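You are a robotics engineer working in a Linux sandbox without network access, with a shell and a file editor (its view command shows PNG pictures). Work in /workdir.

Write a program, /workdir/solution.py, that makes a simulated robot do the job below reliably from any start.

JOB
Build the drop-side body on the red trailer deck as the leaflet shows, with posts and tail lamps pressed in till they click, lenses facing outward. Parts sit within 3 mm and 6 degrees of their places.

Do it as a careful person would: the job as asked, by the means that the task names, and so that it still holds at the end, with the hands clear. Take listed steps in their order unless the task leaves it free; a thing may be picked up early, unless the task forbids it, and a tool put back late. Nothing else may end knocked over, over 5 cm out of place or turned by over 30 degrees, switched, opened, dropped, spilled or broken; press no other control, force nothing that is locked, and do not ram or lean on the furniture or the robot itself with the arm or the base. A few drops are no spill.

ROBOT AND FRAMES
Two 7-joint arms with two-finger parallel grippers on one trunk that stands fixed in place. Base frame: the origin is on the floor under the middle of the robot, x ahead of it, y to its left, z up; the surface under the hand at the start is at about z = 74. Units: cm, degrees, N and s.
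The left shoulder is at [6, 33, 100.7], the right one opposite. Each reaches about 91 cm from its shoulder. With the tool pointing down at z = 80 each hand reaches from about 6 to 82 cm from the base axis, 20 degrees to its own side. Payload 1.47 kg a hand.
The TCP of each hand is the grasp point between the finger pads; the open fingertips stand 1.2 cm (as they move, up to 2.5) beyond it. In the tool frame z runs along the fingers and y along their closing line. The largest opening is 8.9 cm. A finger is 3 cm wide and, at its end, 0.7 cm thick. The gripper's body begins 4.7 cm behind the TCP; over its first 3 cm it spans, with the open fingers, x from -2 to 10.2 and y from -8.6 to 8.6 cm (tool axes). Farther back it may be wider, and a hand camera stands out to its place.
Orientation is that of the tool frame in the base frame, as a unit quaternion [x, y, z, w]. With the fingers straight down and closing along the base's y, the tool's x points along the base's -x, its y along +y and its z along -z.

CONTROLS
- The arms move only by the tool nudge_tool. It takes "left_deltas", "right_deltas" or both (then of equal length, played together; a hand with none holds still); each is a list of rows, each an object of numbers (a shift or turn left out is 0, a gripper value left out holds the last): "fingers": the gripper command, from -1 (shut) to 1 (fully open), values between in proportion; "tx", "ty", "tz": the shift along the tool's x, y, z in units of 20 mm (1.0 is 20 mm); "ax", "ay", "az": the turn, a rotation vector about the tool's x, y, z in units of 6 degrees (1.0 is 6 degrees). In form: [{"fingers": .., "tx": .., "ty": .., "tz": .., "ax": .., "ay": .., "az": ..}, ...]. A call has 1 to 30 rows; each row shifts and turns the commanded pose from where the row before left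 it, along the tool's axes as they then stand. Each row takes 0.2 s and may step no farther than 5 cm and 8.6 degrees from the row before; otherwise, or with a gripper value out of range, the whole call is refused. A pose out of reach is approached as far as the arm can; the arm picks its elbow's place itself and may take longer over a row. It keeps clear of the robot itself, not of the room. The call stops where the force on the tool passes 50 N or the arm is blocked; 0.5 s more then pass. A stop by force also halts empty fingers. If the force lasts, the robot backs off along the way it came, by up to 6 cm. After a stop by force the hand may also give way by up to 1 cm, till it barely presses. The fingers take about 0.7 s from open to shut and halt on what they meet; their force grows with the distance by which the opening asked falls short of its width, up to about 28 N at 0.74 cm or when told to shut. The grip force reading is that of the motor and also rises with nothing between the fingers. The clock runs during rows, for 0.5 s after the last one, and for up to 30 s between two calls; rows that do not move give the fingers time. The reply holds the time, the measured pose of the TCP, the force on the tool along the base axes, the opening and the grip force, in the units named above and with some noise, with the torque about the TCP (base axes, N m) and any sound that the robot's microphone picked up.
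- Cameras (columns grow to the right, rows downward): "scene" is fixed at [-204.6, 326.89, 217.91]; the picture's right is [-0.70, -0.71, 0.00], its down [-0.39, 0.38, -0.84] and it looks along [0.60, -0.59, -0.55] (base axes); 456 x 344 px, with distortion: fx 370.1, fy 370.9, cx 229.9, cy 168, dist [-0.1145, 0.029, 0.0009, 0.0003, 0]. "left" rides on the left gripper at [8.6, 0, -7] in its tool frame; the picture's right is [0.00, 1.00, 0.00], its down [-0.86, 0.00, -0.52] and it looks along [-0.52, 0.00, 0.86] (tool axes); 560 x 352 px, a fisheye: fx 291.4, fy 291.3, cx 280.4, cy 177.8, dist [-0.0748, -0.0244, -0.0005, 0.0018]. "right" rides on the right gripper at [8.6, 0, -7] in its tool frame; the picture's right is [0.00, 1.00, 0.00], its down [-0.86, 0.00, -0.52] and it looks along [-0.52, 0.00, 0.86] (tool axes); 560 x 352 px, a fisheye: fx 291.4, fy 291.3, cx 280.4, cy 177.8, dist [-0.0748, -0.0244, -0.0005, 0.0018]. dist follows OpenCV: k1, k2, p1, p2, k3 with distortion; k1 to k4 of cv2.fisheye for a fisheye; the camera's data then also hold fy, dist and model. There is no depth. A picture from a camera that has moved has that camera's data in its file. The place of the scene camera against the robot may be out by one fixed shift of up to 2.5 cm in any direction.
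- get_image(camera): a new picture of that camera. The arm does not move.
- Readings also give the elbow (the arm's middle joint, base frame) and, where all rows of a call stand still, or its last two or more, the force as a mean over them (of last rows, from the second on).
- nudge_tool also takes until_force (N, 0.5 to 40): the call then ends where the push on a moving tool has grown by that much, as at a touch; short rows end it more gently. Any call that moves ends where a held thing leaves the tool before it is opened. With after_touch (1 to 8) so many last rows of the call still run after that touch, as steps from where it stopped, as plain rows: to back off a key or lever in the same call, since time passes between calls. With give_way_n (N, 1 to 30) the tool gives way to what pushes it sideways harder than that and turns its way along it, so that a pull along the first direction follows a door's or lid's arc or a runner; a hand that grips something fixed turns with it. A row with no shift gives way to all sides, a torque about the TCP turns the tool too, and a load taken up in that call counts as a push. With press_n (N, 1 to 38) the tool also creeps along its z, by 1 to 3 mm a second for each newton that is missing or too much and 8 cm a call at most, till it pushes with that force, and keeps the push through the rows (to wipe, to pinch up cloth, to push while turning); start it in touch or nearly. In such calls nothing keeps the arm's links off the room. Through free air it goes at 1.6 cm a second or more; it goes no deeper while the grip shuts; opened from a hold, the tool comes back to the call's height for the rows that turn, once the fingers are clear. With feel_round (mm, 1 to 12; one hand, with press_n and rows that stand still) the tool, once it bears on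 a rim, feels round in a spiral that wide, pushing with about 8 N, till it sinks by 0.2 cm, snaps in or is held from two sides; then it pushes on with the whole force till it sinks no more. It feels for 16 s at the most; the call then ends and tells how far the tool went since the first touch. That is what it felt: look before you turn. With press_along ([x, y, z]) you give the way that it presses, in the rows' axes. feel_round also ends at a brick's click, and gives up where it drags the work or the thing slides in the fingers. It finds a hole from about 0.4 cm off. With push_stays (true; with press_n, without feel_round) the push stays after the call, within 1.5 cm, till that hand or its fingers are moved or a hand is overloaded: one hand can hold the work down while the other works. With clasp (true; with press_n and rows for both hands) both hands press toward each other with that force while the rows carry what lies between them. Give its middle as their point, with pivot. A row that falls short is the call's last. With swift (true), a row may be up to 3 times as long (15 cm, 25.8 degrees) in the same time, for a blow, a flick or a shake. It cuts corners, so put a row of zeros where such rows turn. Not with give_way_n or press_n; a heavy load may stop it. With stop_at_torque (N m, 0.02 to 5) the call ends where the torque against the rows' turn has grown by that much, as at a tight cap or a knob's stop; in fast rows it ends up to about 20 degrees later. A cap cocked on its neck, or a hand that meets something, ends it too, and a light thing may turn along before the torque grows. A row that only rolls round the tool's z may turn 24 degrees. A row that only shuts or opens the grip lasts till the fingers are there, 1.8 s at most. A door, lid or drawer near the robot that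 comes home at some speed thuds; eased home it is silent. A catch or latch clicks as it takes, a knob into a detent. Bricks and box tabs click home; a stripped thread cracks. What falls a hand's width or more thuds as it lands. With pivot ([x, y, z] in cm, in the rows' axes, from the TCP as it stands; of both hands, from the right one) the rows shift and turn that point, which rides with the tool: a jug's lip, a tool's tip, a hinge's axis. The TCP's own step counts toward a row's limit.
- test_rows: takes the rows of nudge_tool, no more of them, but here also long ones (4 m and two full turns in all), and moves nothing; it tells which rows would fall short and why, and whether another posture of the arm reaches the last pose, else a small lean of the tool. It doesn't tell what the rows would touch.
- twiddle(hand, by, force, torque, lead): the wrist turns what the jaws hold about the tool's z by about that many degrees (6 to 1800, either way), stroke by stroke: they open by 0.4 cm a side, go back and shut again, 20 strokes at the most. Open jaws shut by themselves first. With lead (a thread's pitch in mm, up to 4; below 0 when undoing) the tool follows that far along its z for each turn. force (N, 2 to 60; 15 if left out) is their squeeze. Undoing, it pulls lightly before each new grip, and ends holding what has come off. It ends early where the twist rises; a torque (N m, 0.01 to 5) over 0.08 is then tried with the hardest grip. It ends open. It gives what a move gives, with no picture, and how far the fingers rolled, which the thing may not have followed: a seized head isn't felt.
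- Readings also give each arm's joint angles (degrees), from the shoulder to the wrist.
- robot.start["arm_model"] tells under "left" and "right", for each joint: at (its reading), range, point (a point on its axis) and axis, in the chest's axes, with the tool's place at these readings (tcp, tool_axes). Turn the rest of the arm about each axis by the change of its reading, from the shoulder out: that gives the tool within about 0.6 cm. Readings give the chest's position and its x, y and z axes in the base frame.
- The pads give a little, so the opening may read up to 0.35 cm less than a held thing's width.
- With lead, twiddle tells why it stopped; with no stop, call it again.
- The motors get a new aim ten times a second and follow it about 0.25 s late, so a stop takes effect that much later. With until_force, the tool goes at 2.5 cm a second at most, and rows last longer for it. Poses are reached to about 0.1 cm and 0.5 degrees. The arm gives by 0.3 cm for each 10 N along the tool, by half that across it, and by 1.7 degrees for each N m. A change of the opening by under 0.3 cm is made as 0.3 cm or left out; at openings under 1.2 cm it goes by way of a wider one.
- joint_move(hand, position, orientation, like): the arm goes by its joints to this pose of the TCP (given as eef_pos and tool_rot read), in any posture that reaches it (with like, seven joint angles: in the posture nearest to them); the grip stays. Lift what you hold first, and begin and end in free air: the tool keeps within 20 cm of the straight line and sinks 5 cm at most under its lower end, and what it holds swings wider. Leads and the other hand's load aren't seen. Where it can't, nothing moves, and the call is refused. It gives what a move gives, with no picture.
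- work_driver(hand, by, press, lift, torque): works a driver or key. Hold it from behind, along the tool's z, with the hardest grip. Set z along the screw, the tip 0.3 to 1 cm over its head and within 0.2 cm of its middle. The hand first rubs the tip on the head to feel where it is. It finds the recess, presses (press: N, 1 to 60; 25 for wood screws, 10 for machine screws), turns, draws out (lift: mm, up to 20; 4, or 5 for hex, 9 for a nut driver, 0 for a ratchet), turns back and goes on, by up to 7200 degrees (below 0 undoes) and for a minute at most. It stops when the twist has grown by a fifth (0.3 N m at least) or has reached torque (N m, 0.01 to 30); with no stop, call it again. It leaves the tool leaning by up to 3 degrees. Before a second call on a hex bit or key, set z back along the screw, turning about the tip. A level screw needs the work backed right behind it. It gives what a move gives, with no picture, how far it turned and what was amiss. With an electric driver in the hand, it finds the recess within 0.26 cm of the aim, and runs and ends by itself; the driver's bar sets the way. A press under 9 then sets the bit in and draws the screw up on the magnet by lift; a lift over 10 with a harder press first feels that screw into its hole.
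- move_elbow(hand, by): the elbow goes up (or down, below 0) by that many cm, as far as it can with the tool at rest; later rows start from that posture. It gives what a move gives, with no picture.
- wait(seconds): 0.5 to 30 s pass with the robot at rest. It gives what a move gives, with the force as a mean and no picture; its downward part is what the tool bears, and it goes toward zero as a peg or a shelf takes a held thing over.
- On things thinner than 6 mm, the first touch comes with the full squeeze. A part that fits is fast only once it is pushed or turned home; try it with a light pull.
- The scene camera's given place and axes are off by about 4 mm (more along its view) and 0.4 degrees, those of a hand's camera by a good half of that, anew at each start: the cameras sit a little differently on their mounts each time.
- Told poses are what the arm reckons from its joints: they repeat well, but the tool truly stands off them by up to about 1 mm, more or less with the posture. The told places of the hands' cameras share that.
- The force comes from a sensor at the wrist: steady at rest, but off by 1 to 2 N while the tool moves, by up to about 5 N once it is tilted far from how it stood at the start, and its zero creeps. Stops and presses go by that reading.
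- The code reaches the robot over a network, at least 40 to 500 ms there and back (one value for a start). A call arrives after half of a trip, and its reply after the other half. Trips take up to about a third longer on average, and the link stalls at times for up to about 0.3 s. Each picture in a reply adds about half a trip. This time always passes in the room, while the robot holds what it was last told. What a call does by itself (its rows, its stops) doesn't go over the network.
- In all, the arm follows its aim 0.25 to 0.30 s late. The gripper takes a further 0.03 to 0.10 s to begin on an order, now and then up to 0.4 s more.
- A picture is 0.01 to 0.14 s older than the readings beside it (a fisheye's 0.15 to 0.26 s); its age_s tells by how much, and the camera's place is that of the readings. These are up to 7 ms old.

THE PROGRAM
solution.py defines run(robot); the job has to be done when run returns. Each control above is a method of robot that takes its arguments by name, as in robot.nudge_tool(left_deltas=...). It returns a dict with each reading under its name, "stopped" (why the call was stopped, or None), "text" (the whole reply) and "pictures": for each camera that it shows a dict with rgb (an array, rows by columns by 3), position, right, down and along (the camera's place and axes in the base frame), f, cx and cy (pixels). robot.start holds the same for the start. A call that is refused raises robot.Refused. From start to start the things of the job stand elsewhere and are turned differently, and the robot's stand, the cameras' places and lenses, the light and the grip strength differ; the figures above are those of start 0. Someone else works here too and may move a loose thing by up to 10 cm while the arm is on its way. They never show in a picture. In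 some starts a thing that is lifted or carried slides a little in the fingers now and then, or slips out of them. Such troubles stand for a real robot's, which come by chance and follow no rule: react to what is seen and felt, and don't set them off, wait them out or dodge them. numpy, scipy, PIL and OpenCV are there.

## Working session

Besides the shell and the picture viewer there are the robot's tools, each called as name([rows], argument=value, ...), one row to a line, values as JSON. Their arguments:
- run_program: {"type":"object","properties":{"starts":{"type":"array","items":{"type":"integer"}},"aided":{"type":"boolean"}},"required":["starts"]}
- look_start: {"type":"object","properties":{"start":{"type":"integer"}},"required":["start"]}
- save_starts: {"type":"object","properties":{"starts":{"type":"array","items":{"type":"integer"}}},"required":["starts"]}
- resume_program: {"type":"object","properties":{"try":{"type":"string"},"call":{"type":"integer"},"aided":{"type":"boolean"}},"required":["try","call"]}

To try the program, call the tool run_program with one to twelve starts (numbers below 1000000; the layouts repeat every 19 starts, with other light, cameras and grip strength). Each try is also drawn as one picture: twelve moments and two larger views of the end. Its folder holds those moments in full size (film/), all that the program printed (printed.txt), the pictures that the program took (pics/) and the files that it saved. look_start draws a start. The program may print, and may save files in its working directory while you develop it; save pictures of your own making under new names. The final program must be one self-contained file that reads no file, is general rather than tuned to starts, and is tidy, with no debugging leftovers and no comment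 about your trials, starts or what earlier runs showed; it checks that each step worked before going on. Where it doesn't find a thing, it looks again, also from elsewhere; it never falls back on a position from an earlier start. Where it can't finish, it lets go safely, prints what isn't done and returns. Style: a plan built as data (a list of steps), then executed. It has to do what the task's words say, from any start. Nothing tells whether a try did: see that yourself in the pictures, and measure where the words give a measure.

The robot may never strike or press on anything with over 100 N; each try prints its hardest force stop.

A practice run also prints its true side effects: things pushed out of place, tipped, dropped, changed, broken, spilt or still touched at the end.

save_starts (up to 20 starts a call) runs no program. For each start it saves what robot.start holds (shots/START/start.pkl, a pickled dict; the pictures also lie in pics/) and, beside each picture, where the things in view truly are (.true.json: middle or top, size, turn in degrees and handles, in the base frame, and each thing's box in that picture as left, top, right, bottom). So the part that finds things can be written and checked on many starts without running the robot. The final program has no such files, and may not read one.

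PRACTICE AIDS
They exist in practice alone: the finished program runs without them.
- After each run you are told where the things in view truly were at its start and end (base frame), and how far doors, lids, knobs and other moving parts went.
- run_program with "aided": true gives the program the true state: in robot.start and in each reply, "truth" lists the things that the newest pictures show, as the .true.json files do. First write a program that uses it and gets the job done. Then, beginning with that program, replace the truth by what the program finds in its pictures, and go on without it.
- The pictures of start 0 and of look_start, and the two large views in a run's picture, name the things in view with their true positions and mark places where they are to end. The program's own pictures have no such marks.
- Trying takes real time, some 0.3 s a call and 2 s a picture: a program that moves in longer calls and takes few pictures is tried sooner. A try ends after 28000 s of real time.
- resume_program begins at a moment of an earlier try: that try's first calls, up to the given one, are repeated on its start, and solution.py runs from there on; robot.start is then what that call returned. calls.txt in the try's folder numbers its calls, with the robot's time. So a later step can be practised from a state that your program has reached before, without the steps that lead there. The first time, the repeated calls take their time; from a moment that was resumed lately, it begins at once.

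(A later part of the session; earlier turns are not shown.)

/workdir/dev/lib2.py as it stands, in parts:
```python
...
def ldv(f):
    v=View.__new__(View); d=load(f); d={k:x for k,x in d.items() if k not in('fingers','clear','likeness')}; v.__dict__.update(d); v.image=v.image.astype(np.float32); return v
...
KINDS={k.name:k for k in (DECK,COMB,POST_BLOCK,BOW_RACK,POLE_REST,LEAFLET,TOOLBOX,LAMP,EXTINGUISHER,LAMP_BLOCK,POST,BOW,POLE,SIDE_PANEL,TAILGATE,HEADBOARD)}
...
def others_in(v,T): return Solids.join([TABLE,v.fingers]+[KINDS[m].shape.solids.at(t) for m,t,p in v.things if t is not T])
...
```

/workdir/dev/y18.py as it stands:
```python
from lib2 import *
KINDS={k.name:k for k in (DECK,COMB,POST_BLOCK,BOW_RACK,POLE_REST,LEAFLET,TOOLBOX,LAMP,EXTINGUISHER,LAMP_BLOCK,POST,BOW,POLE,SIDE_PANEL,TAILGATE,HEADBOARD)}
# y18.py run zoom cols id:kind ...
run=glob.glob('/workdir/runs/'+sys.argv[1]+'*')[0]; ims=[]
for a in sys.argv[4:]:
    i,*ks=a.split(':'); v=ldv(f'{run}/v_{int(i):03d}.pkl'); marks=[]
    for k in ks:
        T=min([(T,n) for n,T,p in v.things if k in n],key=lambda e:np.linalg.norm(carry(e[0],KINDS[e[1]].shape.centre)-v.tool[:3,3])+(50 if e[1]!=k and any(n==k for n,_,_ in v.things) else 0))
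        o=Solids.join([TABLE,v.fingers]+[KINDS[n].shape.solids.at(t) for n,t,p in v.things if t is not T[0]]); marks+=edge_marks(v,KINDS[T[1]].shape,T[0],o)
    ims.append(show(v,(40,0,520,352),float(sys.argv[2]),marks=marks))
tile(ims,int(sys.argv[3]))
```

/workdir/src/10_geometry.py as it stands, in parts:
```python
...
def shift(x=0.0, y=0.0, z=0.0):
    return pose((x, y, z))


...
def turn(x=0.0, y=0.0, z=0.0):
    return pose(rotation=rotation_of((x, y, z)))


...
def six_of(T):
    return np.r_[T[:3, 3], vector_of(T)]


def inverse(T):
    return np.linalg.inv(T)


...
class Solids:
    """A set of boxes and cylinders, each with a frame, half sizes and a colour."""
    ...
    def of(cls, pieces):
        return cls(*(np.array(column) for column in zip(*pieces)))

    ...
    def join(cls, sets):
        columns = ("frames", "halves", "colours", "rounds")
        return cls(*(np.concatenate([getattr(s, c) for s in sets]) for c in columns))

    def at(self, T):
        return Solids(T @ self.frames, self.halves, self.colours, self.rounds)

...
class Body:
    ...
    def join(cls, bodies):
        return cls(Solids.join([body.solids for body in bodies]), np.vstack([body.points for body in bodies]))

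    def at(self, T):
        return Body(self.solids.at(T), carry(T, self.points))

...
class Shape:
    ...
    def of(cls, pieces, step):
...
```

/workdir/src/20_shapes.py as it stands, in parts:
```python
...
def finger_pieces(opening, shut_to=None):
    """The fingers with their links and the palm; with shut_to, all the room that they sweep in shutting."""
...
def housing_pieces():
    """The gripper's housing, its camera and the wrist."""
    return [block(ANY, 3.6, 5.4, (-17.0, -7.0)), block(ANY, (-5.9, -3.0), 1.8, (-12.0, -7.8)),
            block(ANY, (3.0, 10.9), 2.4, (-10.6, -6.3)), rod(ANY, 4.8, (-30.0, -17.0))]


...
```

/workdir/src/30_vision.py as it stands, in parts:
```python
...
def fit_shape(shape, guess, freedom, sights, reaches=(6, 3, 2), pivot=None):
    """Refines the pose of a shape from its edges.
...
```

View /workdir/v/a.png

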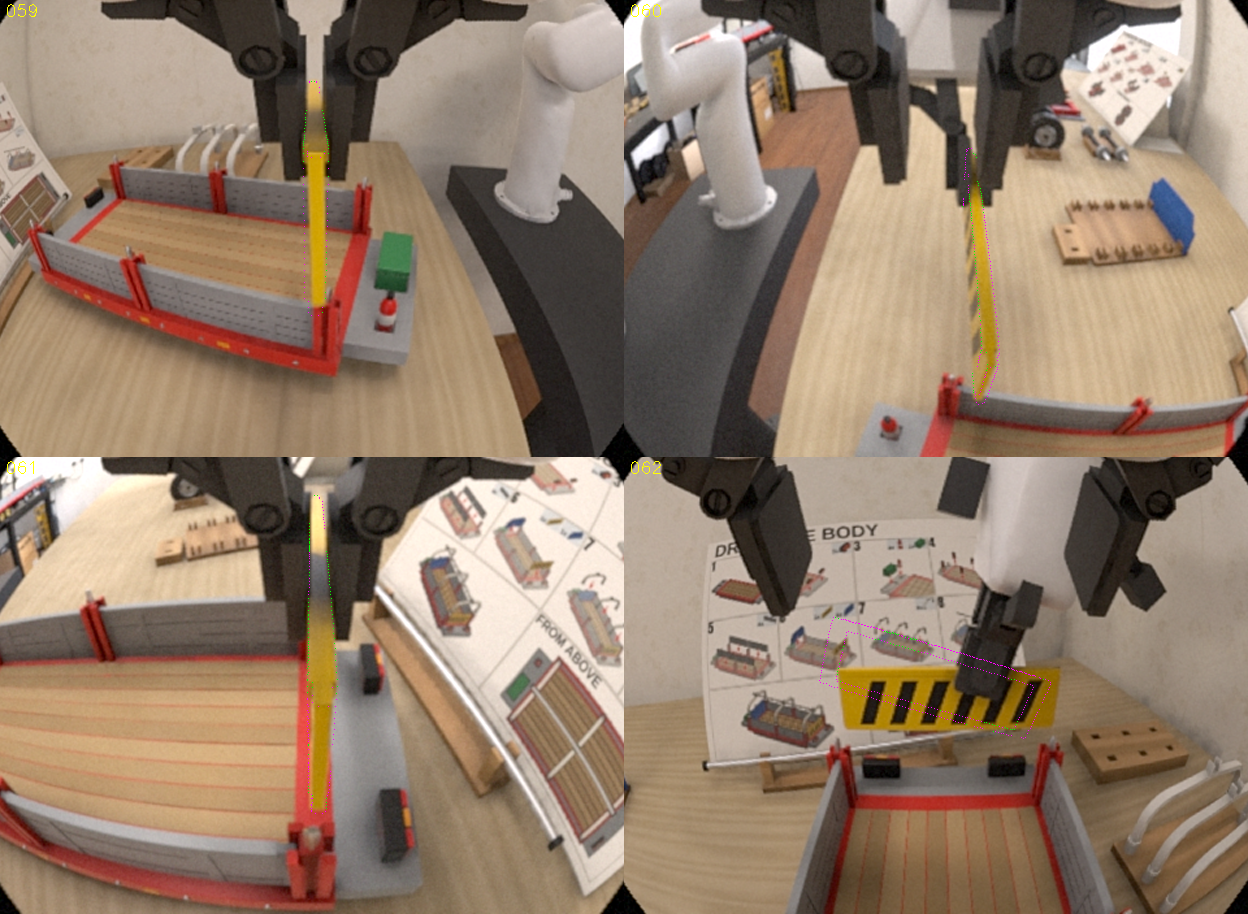

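```bash
cd /workdir/dev; cat > y39.py <<'EOF'
from lib2 import *
run='/workdir/runs/026_start37'
def setup(v):
    n,T,p=[t for t in v.things if t[2]=='Arm'][0]; return KINDS[n],T
v=ldv(run+'/v_061.pkl'); k,T=setup(v); o=others_in(v,T); g=v.grip
for drop in (0,.35,.7,1.1):
    f=fit_shape(k.shape,T@g@shift(z=drop)@inverse(g),(0.06, 0.02, 0.25, 0.2, 1.5, 0.2),[(v,o)],(6,3,2),g); print('narrow',drop,six_of(inverse(T@g)@f.T@g),'%.2f %.0f'%(f.support,f.amount))
f=fit_shape(k.shape,T,(0.06, 0.05, 0.25, 0.5, 1.5, 0.5),[(v,o)],(6,3,2),g); print('narrow lateral',six_of(inverse(T@g)@f.T@g),'%.2f %.0f'%(f.support,f.amount))
R=[]
for x,z in ((0, 0), (-0.8, 0.6), (0.8, 0.6)):
    for a in range(-35,36,7):
        f=fit_shape(k.shape,T@g@shift(x,0,z)@turn(y=a)@inverse(g),(0.4, 0.05, 0.4, 0.5, 4, 0.5),[(v,o)],(9,5,3,2),g); R.append((f.support,f.amount,six_of(inverse(T@g)@f.T@g)))
for r in sorted(R,key=lambda r:-r[0])[:8]: print('%.2f %.0f'%r[:2],r[2])
T0=T
for n in (62,64,66):
    v=ldv(run+'/v_%03d.pkl'%n); k,T=setup(v); o=Solids.join([others_in(v,T),Solids.of(finger_pieces(v.partner[1])+housing_pieces()).at(v.partner[0])]); R=[]; t=time.time()
    for x,z in ((0, 0), (-0.8, 0.6), (0.8, 0.6)):
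        for a in range(-35,36,7):
            f=fit_shape(k.shape,T@g@shift(x,0,z)@turn(y=a)@inverse(g),(0.4, 0.05, 0.4, 0.5, 4, 0.5),[(v,o)],(9,5,3,2),g); R.append((f.support,f.amount,six_of(inverse(v.partner[0])@f.T@g)))
    print(n,time.time()-t)
    for r in sorted(R,key=lambda r:-r[0])[:4]: print('%.2f %.0f'%r[:2],r[2])
EOF
OMP_NUM_THREADS=1 python y39.py
```

```text
narrow 0 [-0.04  0.01 -0.09 -0.   -0.63  0.08] 0.49 122
narrow 0.35 [-0.03  0.01  0.06 -0.01 -0.04  0.06] 0.47 126
narrow 0.7 [-0.01 -0.    0.39  0.02  0.51  0.02] 0.51 127
narrow 1.1 [-0.01 -0.03  0.88  0.03  0.55 -0.12] 0.41 122
narrow lateral [-0.03  0.01 -0.1   0.04 -0.65  0.05] 0.46 125
0.65 122 [ -0.05  -0.02  -0.52   0.14 -17.21   0.26]
0.63 84 [ -0.7   -0.02  -0.11   0.02 -15.63  -0.06]
0.61 98 [ -0.    -0.02  -0.45   0.1  -25.97   0.14]
0.61 72 [ -0.61  -0.02   0.06   0.03 -10.6   -0.08]
0.58 80 [-0.25  0.   -0.51  0.23 -9.68  0.02]
0.57 78 [-0.72 -0.    0.11  0.2  -4.79 -0.04]
0.56 86 [-0.75  0.01  0.84  0.44 18.03 -0.12]
0.55 99 [-0.8   0.01  0.2   0.25  1.29  0.08]
62 1.730436086654663
0.49 143 [ 0.27 -0.05 -0.1   0.3  -0.04  0.25]
0.47 141 [ 0.19 -0.03 -0.16  0.25  0.74  0.34]
0.42 139 [-0.79 -0.03  0.12  0.19  0.79  0.32]
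0.32 142 [ 0.39 -0.02 -0.32  0.09 -3.55  0.33]
64 1.8326265811920166
0.55 141 [ 0.12 -0.04 -0.25  0.3   3.17  0.16]
0.54 141 [ 0.11 -0.04 -0.25  0.3   3.27  0.2 ]
0.51 143 [ 0.09 -0.03 -0.27  0.22  3.37  0.25]
0.43 143 [-0.83 -0.03  0.04  0.18  3.29  0.23]
66 1.8471288681030273
0.55 146 [ 0.08 -0.04 -0.34  0.21  6.68  0.16]
0.54 152 [ 0.05 -0.03 -0.35  0.15  6.91  0.32]
0.54 151 [ 0.06 -0.03 -0.35  0.14  6.82  0.25]
0.37 159 [ 0.26 -0.03 -0.51  0.2   3.27  0.25]
```

```bash
cd /workdir; cat dev/ed.py; grep -h -B2 "SIDE \[" runs/026*/log.txt | grep -E "fit|SIDE" | paste - - | cut -c1-150 | awk '{print}' | head -40
```

```text
def sub(p,*pairs):
    p='/workdir/'+p; s=open(p).read()
    for a,b in pairs:
        assert a in s,a
        s=s.replace(a,b)
    open(p,'w').write(s)
def between_marks(p,a,b,new):
    p='/workdir/'+p; s=open(p).read(); i=s.index(a); j=s.index(b,i) if b else len(s)
    open(p,'w').write(s[:i]+new+s[j:])
  SIDE [0.33 0.10 0.00] 0.1 	  fit ridge pole [0.08 0.01 -0.09 -0.03 0.29 -0.07] 0.80 136
  SIDE [-0.17 -0.04 0.09] 0.4 	  fit ridge pole [0.08 -0.00 -0.03 0.00 -0.79 0.01] 0.75 131
  SIDE [0.03 -0.07 -0.03] 0.9 	  SIDE [-0.02 -0.03 0.09] 0.1 
  fit side panel [0.05 -0.00 -0.26 0.02 -2.04 0.03] 0.52 94	  SIDE [0.05 0.06 0.22] 1.9 
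  fit ridge pole [0.07 0.00 0.10 -0.00 -0.16 0.00] 0.65 133	  SIDE [-0.03 -0.10 -0.12] 0.1 
  fit ridge pole [0.12 0.00 -0.12 -0.01 0.60 -0.03] 0.71 130	  SIDE [0.23 -0.09 0.09] 0.8 
  fit tailgate [0.09 -0.00 -0.29 0.01 1.55 -0.01] 0.20 165	  SIDE [0.01 0.02 -0.02] 0.1 
  fit tailgate [-0.18 -0.00 0.09 -0.00 5.45 -0.04] 0.21 164	  SIDE [-0.08 -0.04 -0.05] 0.5 
  fit tailgate [0.09 0.00 0.02 -0.01 2.47 -0.01] 0.14 163	  SIDE [-0.06 -0.07 0.01] 0.1 
  fit tailgate [-0.06 -0.00 0.08 0.01 3.47 -0.03] 0.22 155	  SIDE [-0.01 -0.05 -0.00] 0.1 
  fit tailgate [-0.03 0.00 0.11 -0.02 4.59 -0.03] 0.19 161	  SIDE [0.02 -0.03 0.00] 0.1 
  fit tailgate [0.10 0.00 0.18 0.00 2.83 -0.01] 0.17 164	  SIDE [0.01 -0.07 -0.01] 0.1 
  fit tailgate [-0.01 -0.00 0.01 0.00 3.52 -0.02] 0.16 161	  SIDE [0.01 -0.04 -0.07] 0.5 
  fit tailgate [-0.12 -0.00 0.10 0.00 4.35 -0.03] 0.24 159	  SIDE [-0.04 -0.04 -0.02] 0.0 
  fit tailgate [-0.32 -0.00 0.09 -0.01 4.61 -0.04] 0.22 160	  SIDE [-0.05 -0.03 -0.03] 0.1 
  fit tailgate [-0.08 0.00 0.04 -0.02 4.87 -0.03] 0.22 161	  SIDE [0.03 0.01 -0.00] 0.1 
  fit tailgate [-0.01 0.00 0.35 -0.01 1.64 -0.01] 0.21 160	  SIDE [-0.00 -0.02 -0.03] 0.1 
  fit tailgate [0.00 0.00 0.32 -0.03 2.12 -0.01] 0.23 159	  SIDE [-0.03 -0.11 -0.03] 0.1 
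  fit ridge pole [0.05 -0.01 -0.19 0.01 -0.01 0.12] 0.50 134	  SIDE [-0.03 -0.05 0.23] 0.2 
  fit ridge pole [0.04 -0.01 -0.11 0.03 1.15 0.10] 0.60 131	  SIDE [0.09 0.04 0.01] 1.1 
```

```bash
cd /workdir; awk '/TAKE ridge/{f=1} f{print; n++} n>150{exit}' runs/026_start33/log.txt | grep -v -E "swing|fing8" | cut -c1-135
```

```text
TAKE ridge pole right lean 44 at [77.62 -4.52 77.40] real 1246
   #423 t874 r slide u7 [73.80 -4.58 97.07] e [-0.03 0.03 0.09] 0.3 F [0. 0. 0.] w2.61  
   #425 look r 076
  fit pole rest [0.29 0.16 -0.00 -0.00 0.00 -0.21] 0.58 223
  fit ridge pole [0.06 -0.02 -0.00 0.00 -0.04 -0.02] 0.50 128
  misfit 0.06 0.0
   #426 t877 r fing2.4 [73.79 -4.57 97.06] e [-0.04 0.04 0.08] 0.3 F [ 1.  0. -0.] w2.44  
   #427 t878 r slide [73.80 -4.58 97.64] e [-0.03 0.03 -0.03] 0.3 F [ 0.  0. -0.] w2.44  
   #429 t887 r slide u7 [75.13 -20.84 85.87] e [-0.04 0.03 0.02] 0.2 F [0. 1. 1.] w2.44  
   #430 look r 077
  fit pole rest [-0.15 -0.11 -0.00 0.00 -0.00 0.12] 0.52 177
  fit ridge pole [0.00 -0.07 0.00 0.00 -0.03 -0.30] 0.36 114
  TROUBLE the ridge pole was not in its place
== resume at 430
  FIND AGAIN ridge pole
   #431 t889 r slide [75.13 -20.87 97.94] e [-0.04 -0.00 -0.05] 0.3 F [1. 1. 0.] w2.44  
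   #433 t893 r slide u7 [74.19 -5.58 97.60] e [0.01 0.04 0.02] 0.1 F [ 0.  0. -0.] w2.44  
   #435 look r 078
   #437 look r 079
   #439 look r 080
  search 0.40 0.40 0.40 [77.9 -4.3 77.5]
   #441 t912 r slide u7 [70.65 -7.03 94.95] e [0.02 -0.03 0.03] 0.2 F [ 1.  1. -0.] w8.87  
   #442 look r 081
   #443 t913 r slide [70.62 -7.03 95.97] e [-0.01 -0.03 -0.08] 0.2 F [ 1.  0. -0.] w8.87  
   #445 t918 r slide u7 [69.09 -6.78 90.58] e [0.00 -0.01 0.02] 0.1 F [1. 0. 0.] w8.87  
   #446 look r 082
  search 0.41 0.41 0.40 [77.7 -2.9 77.5]
  FOUND [77.72 -2.91 77.53] up [-0.01 0.83 0.56] NoneType truth None
== resume at 446
TAKE ridge pole right lean 16 at [77.72 -2.91 77.53] real 1315
   #447 t928 r slide [69.08 -6.82 96.23] e [-0.01 -0.05 0.05] 0.1 F [1. 1. 0.] w8.87  
   #449 look r 083
  fit ridge pole [0.03 0.00 -0.00 0.00 0.00 0.20] 0.49 127
  TROUBLE the ridge pole lies otherwise than it seemed
== resume at 449
TAKE ridge pole right lean 16 at [77.64 -1.88 77.53] real 1327
   #450 t933 r slide u7 [73.88 -1.90 97.12] e [0.03 0.05 0.01] 0.1 F [ 0. -0. -1.] w8.87  
   #451 look r 084
  fit ridge pole [0.09 -0.01 0.00 -0.00 -0.00 -0.23] 0.47 127
  TROUBLE the ridge pole lies otherwise than it seemed
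== resume at 451
TAKE ridge pole right lean 16 at [77.93 -4.79 77.53] real 1330
   #452 t936 r slide u7 [74.17 -4.86 97.09] e [0.03 -0.01 -0.02] 0.2 F [ 0.  1. -1.] w8.87  
   #453 look r 085
  fit ridge pole [0.01 0.48 -0.00 0.00 0.00 0.36] 0.52 124
  fit ridge pole [0.04 -0.00 -0.02 -0.00 -0.11 0.11] 0.53 123
  misfit 0.04 0.2
   #454 t938 r fing2.4 [74.17 -4.83 97.09] e [0.03 0.02 -0.02] 0.2 F [ 0.  1. -1.] w2.35  
   #455 t938 r slide [74.17 -4.81 97.71] e [0.03 0.04 0.04] 0.2 F [ 0. -0. -1.] w2.35  
   #457 t946 r slide u7 [73.55 -7.37 86.63] e [0.04 0.00 0.02] 0.2 F [0. 0. 0.] w2.35  
   #458 look r 086
  fit ridge pole [-0.25 0.43 -0.00 0.00 0.00 -0.56] 0.55 119
   #459 t950 r slide u7 [75.90 -6.90 82.03] e [-1.34 -0.05 3.00] 0.2 F [1. 0. 0.] w2.35 stopped in row 7 (right): UF 
   #460 t950 r fing2.4 [75.90 -6.88 82.04] e [-0.01 0.03 0.02] 0.2 F [1. 0. 0.] w2.35  
   #461 t952 r slide [71.83 -6.91 89.50] e [-0.06 0.07 -0.10] 0.3 F [ 0.  0. -0.] w2.35  
  TROUBLE the fingers missed the ridge pole
== resume at 461
TAKE ridge pole left lean 41 at [77.68 -3.64 77.52] real 1358
   #462 t955 r slide [71.89 -7.00 97.85] e [-0.00 -0.02 0.03] 0.1 F [ 0.  0. -0.] w2.35  
   #465 t961 l slide u7 [74.18 -4.00 97.26] e [0.03 -0.01 0.01] 0.1 F [-2. -0.  1.] w2.35  
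   #467 look l 087
  fit ridge pole [0.43 -0.27 0.00 -0.00 -0.00 0.72] 0.53 125
  fit ridge pole [0.17 -0.09 -0.04 -0.00 -0.08 0.17] 0.54 124
  misfit 0.18 0.2
   #468 t964 l fing2.4 [74.18 -3.99 97.28] e [0.03 0.00 0.03] 0.1 F [-2. -0.  1.] w2.35  
   #470 t973 l slide u7 [75.23 2.86 86.10] e [0.03 0.02 0.01] 0.2 F [-2. -1.  2.] w2.35  
   #471 look l 088
  fit ridge pole [0.10 0.01 0.00 0.00 0.00 -0.27] 0.82 77
   #472 t977 l slide u7 [77.79 -0.47 79.45] e [-0.03 -0.07 0.12] 0.4 F [-3. -1.  2.] w2.35  
   #473 t978 l fing0.0 [77.77 -0.35 79.36] e [-0.05 0.05 0.03] 0.4 F [-3. -1.  2.] w0.81  
   #474 t980 l slide [77.89 -0.44 82.37] e [0.07 -0.04 0.04] 0.3 F [-2. -1.  1.] w0.81  
SEAT ridge pole left lean 40 at [61.68 -0.01 90.98] real 1388
   #475 t982 l slide [76.23 0.72 97.75] e [0.08 0.02 0.08] 0.3 F [-3. -1.  1.] w0.81  
   #477 t985 l slide u7 [61.73 3.69 95.87] e [0.02 -0.01 -0.02] 0.1 F [-2. -1.  1.] w0.81  
   #478 look l 089
  fit load [-0.03 0.00 0.04 0.02 -0.19 -0.03] 0.00 0
  fit deck [0.38 0.15 0.06 -0.05 -0.01 -0.02] 0.71 699
   #481 look r 090
  fit deck [-0.18 0.01 0.04 -0.01 0.12 -0.21] 0.72 659
  fit ridge pole [0.08 -0.00 -0.03 0.00 -0.79 0.01] 0.75 131
  SIDE [0.03 -0.07 -0.03] 0.9 
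   #483 t994 l slide [62.10 3.85 95.47] e [0.01 -0.04 0.04] 0.3 F [-2. -1.  1.] w0.81  
   #484 t996 l slide u5 [62.10 3.86 93.09] e [0.01 -0.03 0.66] 0.3 F [-2. -0.  2.] w0.81 stopped in row 10 (left): UF 
  inserted True [0.01 -0.03 0.06]
   #485 t998 l fing2.4 [62.10 3.85 93.09] e [0.01 -0.04 0.00] 0.4 F [-2. -1.  1.] w2.41  
   #486 t1000 l slide [60.18 7.19 99.88] e [0.07 0.04 0.01] 0.3 F [-2. -1.  1.] w2.41  
   #489 look l 091
  fit deck [-0.06 0.10 0.00 0.03 0.01 0.15] 0.70 924
  fit ridge pole [0.16 0.21 -0.02 -0.00 -0.18 0.11] 0.57 134
  misfit 0.18 0.2
  TROUBLE the ridge pole does not sit right
== resume at 489
TAKE ridge pole left lean 20 at [62.22 0.07 91.03] real 1430
   #490 t1008 l fing2.4 [58.52 0.08 105.78] e [0.02 0.02 0.01] 0.3 F [-2.  0.  1.] w2.35  
   #492 look l 092
  fit deck [0.04 -0.11 0.03 -0.01 -0.05 -0.09] 0.77 701
  fit ridge pole [-0.00 -0.04 -0.00 0.00 0.11 -0.11] 0.75 116
   #493 t1015 l slide u7 [61.65 -3.29 92.64] e [0.01 -0.05 0.08] 0.1 F [-2.  0.  1.] w2.35  
   #494 t1016 l fing0.0 [61.62 -3.28 92.60] e [-0.02 -0.04 0.04] 0.2 F [-3.  0.  1.] w0.75  
   #495 t1017 l slide [61.64 -3.27 95.49] e [-0.00 -0.03 0.03] 0.2 F [-2.  0.  0.] w0.75  
SEAT ridge pole left lean 0 at [62.00 0.23 91.05] real 1442
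   #496 t1018 l slide [61.63 -3.22 97.47] e [-0.01 0.02 -0.09] 0.2 F [-1. -0.  0.] w0.75  
   #498 t1024 l slide u7 [62.11 3.38 95.52] e [0.04 0.01 -0.10] 0.2 F [-2. -0. -0.] w0.75  
   #499 look l 093
  fit load [0.00 0.00 0.02 -0.01 0.04 0.02] 0.00 0
  fit deck [-0.16 0.16 -0.04 -0.02 0.01 -0.01] 0.80 614
   #500 t1026 r slide [32.48 -34.16 107.99] e [-0.01 0.02 -0.01] 0.4 F [ 0.  0. -0.] w8.87  
   #502 t1033 r slide u7 [50.35 0.16 103.28] e [-0.00 0.03 0.02] 0.2 F [ 0.  0. -0.] w8.87  
   #503 look r 094
  fit deck [0.04 -0.12 0.03 0.02 0.11 -0.19] 0.77 657
  fit ridge pole [0.11 0.01 -0.10 -0.02 -0.09 -0.09] 0.75 136
   #504 t1035 r slide [48.10 -7.61 103.26] e [-0.05 -0.05 0.00] 0.2 F [-0.  0. -0.] w8.87  
   #506 t1042 r slide u7 [26.95 -39.97 108.03] e [-0.05 0.03 0.03] 0.2 F [1. 0. 0.] w8.87  
  SIDE [-0.02 -0.03 0.09] 0.1 
   #507 t1042 l slide [61.90 3.49 94.99] e [-0.00 0.08 -0.00] 0.2 F [-2. -0.  0.] w0.75  
   #508 t1045 l slide u5 [61.95 3.44 92.59] e [0.05 0.03 0.60] 0.1 F [-1. -0.  1.] w0.75 stopped in row 10 (left): UF 
  inserted True [0.05 0.03 -0.00]
   #509 t1047 l fing2.4 [61.87 3.39 92.73] e [-0.03 -0.02 0.14] 0.2 F [-1. -1.  0.] w2.35  
   #510 t1049 l slide [59.87 3.44 100.66] e [-0.02 0.03 0.07] 0.1 F [-2. -0.  0.] w2.35  
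   #513 look l 095
  fit deck [0.10 -0.03 0.03 0.02 0.01 0.06] 0.79 926
  fit ridge pole [-0.00 0.02 -0.01 0.00 -0.04 -0.06] 0.57 132
  misfit 0.01 0.1
```

```bash
cd /workdir/dev; OMP_NUM_THREADS=1 python y18.py 026_start33 1.3 2 76:ridge 77:ridge 85:ridge 86:ridge
```

```text
(no output)
```

View /workdir/v/a.png

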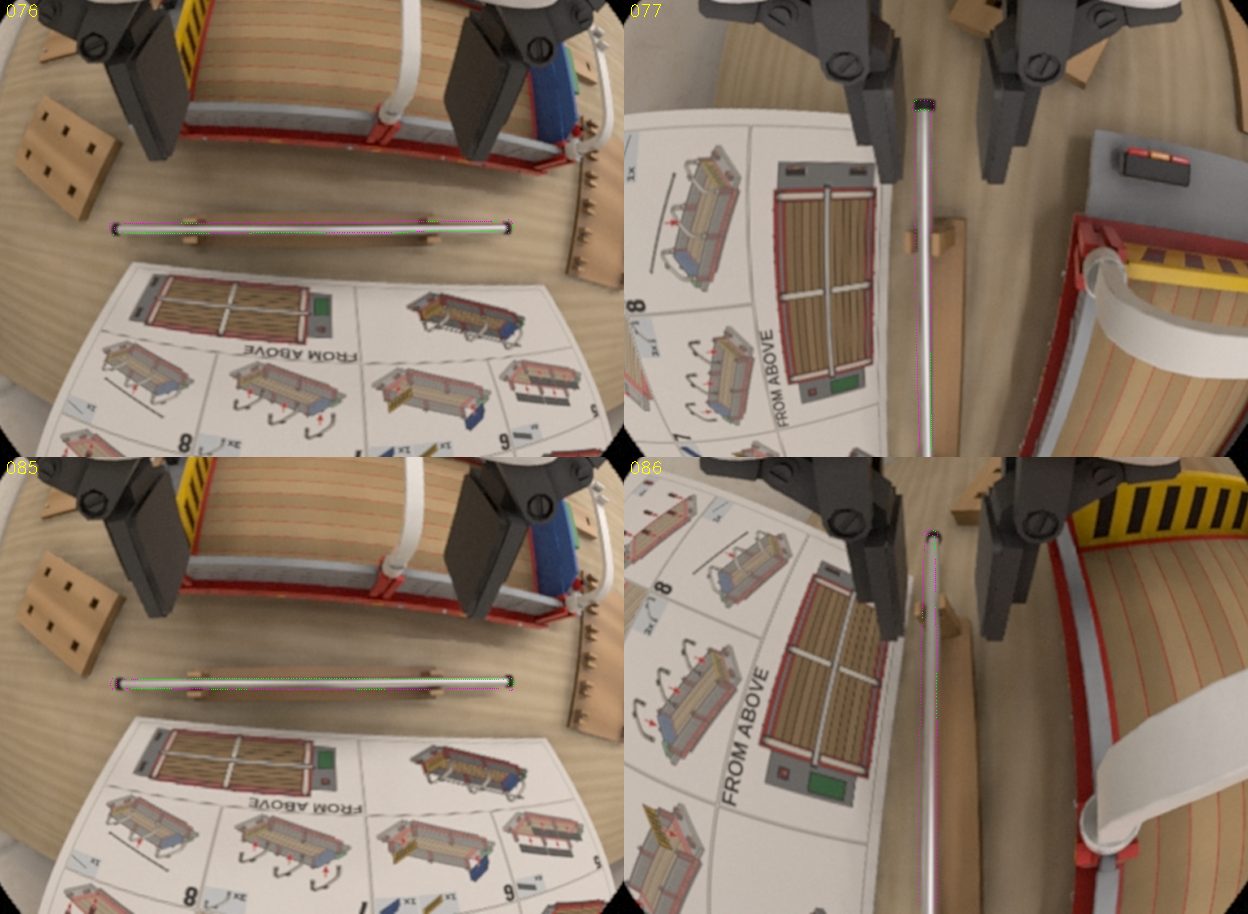

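```bash
cd /workdir; for r in 34 35 45 33; do echo "=== $r"; grep -n -m1 -B9 -A14 TROUBLE runs/026_start$r/log.txt | grep -v -E "swing|fing8|resume" | cut -c1-140; done
```

```text
=== 34
85-SWEEP tail lamp left lean 0 at [63.26 42.33 74.50] real 220
87-   #62 t150 l fing0.0 [26.99 40.01 108.03] e [-0.01 0.01 0.03] 0.3 F [ 0. -0. -0.] w0.00  
89-   #64 t156 l slide u7 [66.27 44.82 85.87] e [-0.03 -0.04 -0.03] 0.4 F [-0. -0.  0.] w0.00  
90-   #65 t161 l slide u2.5 [68.21 44.79 77.68] e [-0.09 -0.07 1.28] 0.4 F [0. 0. 0.] w0.00 stopped in row 25 (left): UF 
91-   #66 t166 l slide p4 [63.98 42.51 77.67] e [0.01 0.15 -0.01] 0.4 F [1. 1. 4.] w0.00  
92-   #67 t168 l slide [61.90 42.49 87.43] e [-0.08 0.00 -0.24] 0.3 F [-0. -0. -0.] w0.00  
93:  TROUBLE the tail lamp had to be pulled into the open
95-  FIND AGAIN tail lamp
96-   #68 t169 l slide [61.86 42.49 89.57] e [-0.04 0.00 -0.03] 0.0 F [ 0. -0.  0.] w0.00  
99-   #71 look l 019
101-   #73 look l 020
103-   #75 look l 021
104-  search 0.65 0.57 0.56 [63.9 43.  74.6]
106-   #77 look l 022
=== 35
88-   #63 t143 l slide [64.34 2.64 89.44] e [-0.05 0.03 -0.07] 0.1 F [ 0.  0. -0.] w3.82  
90-   #65 t147 l slide u7 [74.28 13.92 84.76] e [-0.01 -0.01 -0.04] 0.3 F [-0. -0.  0.] w3.82  
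91-   #66 look l 019
92-  fit tail lamp [0.07 -0.01 -0.00 0.00 0.00 0.75] 0.80 28
93-   #67 t151 l slide u7 [77.52 14.39 77.03] e [-0.05 0.03 0.06] 0.3 F [-0. -0.  0.] w3.82  
94-   #68 t153 l fing0.0 [77.50 14.38 77.00] e [-0.07 0.02 0.03] 0.2 F [-0. -0.  0.] w0.00  
95-   #69 t154 l fing3.8 [77.50 14.38 77.00] e [-0.07 0.02 0.03] 0.2 F [-0. -0.  0.] w3.82  
96-   #70 t156 l slide [74.23 13.92 84.73] e [-0.13 0.02 -0.07] 0.2 F [-0. -0. -0.] w3.82  
97:  TROUBLE the fingers missed the tail lamp
99-TAKE tail lamp left lean 15 at [77.60 14.05 74.50] real 222
100-   #71 t158 l fing4.6 [74.28 13.92 84.77] e [-0.08 0.02 -0.03] 0.2 F [-0. -0.  0.] w4.61  
101-   #72 t159 l slide [74.32 13.90 89.75] e [-0.04 -0.00 0.02] 0.2 F [-0. -0. -0.] w4.61  
103-   #74 t165 l slide u7 [74.89 15.89 84.77] e [-0.00 -0.03 0.03] 0.1 F [1. 0. 0.] w4.61  
104-   #75 look l 020
105-  fit tail lamp [0.00 -0.00 -0.00 0.00 -0.00 -0.00] 0.00 61
106-  TROUBLE the tail lamp was not where it had been
108-  FIND AGAIN tail lamp
109-   #76 t167 l slide [74.86 15.94 89.73] e [-0.03 0.02 -0.00] 0.2 F [ 1. -0.  0.] w4.61  
=== 45
180-   #128 t284 l fing4.4 [63.20 -8.01 89.94] e [-0.01 -0.00 -0.01] 0.3 F [ 0. -0.  0.] w4.44  
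182-   #130 t291 l slide u7 [53.92 43.51 85.97] e [-0.04 0.01 -0.00] 0.2 F [ 0. -0.  0.] w4.44  
183-   #131 look l 030
184-  fit toolbox [-0.08 0.19 0.00 -0.00 -0.00 -0.22] 0.92 61
185-   #132 t296 l slide u7 [55.04 44.72 78.18] e [-0.06 0.00 0.03] 0.2 F [ 0. -1.  0.] w4.44  
186-   #133 t298 l fing0.0 [55.06 44.70 78.21] e [-0.04 -0.02 0.06] 0.2 F [-0. -1.  0.] w0.00  
187-   #134 t299 l fing4.4 [55.05 44.70 78.21] e [-0.05 -0.02 0.06] 0.2 F [ 0. -1.  0.] w4.40  
188-   #135 t301 l slide [53.86 43.60 85.98] e [-0.01 -0.08 0.00] 0.2 F [ 0. -0.  0.] w4.40  
189:  TROUBLE the fingers missed the toolbox
191-TAKE toolbox left lean 30 at [55.14 44.65 74.00] real 434
192-   #136 t303 l slide u7 [54.56 42.78 85.56] e [-0.05 0.08 -0.03] 0.4 F [ 0. -0.  1.] w4.40  
193-   #137 look l 031
194-  fit toolbox [0.34 0.25 0.00 -0.00 0.00 -0.39] 0.01 50
195-  TROUBLE the toolbox was not where it had been
197-  FIND AGAIN toolbox
198-   #138 t306 l slide [54.64 42.65 89.91] e [0.03 -0.05 0.00] 0.2 F [ 0. -0.  0.] w4.40  
201-   #141 look l 032
203-   #143 look l 033
=== 33
46-   #33 t76 l fing5.0 [71.26 46.89 89.33] e [0.03 -0.00 0.03] 0.3 F [ 0.  0. -0.] w4.99  
48-   #35 t80 l slide u7 [53.67 44.62 84.61] e [0.01 -0.04 0.01] 0.2 F [-0.  0. -0.] w4.99  
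49-   #36 look l 015
50-  fit tail lamp [0.01 -0.08 -0.00 0.00 -0.00 1.82] 0.67 51
51-   #37 t85 l slide u7 [55.67 44.55 76.59] e [-0.01 0.01 -0.01] 0.3 F [ 0.  0. -0.] w4.99  
52-   #38 t86 l fing0.0 [55.64 44.54 76.59] e [-0.04 -0.00 -0.01] 0.3 F [-0.  0. -0.] w0.00  
53-   #39 t87 l fing5.0 [55.65 44.54 76.59] e [-0.03 -0.00 -0.01] 0.3 F [-0.  0. -0.] w5.05  
54-   #40 t89 l slide [53.61 44.57 84.58] e [-0.07 0.03 -0.02] 0.3 F [-0. -0. -0.] w5.05  
55:  TROUBLE the fingers missed the tail lamp
57-TAKE tail lamp left lean 0 at [56.52 44.75 74.50] real 156
58-   #41 look l 016
59-  fit tail lamp [-0.00 -0.00 0.00 0.00 -0.00 -0.00] 0.00 57
60-  TROUBLE the tail lamp lies otherwise than it seemed
62-TAKE tail lamp left lean 0 at [52.37 41.02 74.50] real 161
63-   #42 t94 l fing4.6 [53.66 44.55 84.60] e [-0.02 0.01 -0.00] 0.3 F [ 0.  0. -0.] w4.64  
64-   #43 t96 l slide u7 [51.10 41.19 84.62] e [-0.05 -0.02 0.02] 0.4 F [ 0.  0. -0.] w4.64  
65-   #44 look l 017
66-  fit tail lamp [0.01 -0.02 -0.00 -0.00 -0.00 -0.65] 0.67 48
67-   #45 t100 l slide u7 [53.21 41.17 76.65] e [0.04 -0.01 0.05] 0.2 F [ 0.  0. -0.] w4.64  
68-   #46 t102 l fing0.0 [53.18 41.16 76.62] e [0.01 -0.02 0.02] 0.2 F [ 0.  0. -0.] w3.39  
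69-   #47 t103 l slide [53.11 41.16 79.60] e [-0.06 -0.02 0.00] 0.2 F [ 0.  0. -0.] w3.39  
```

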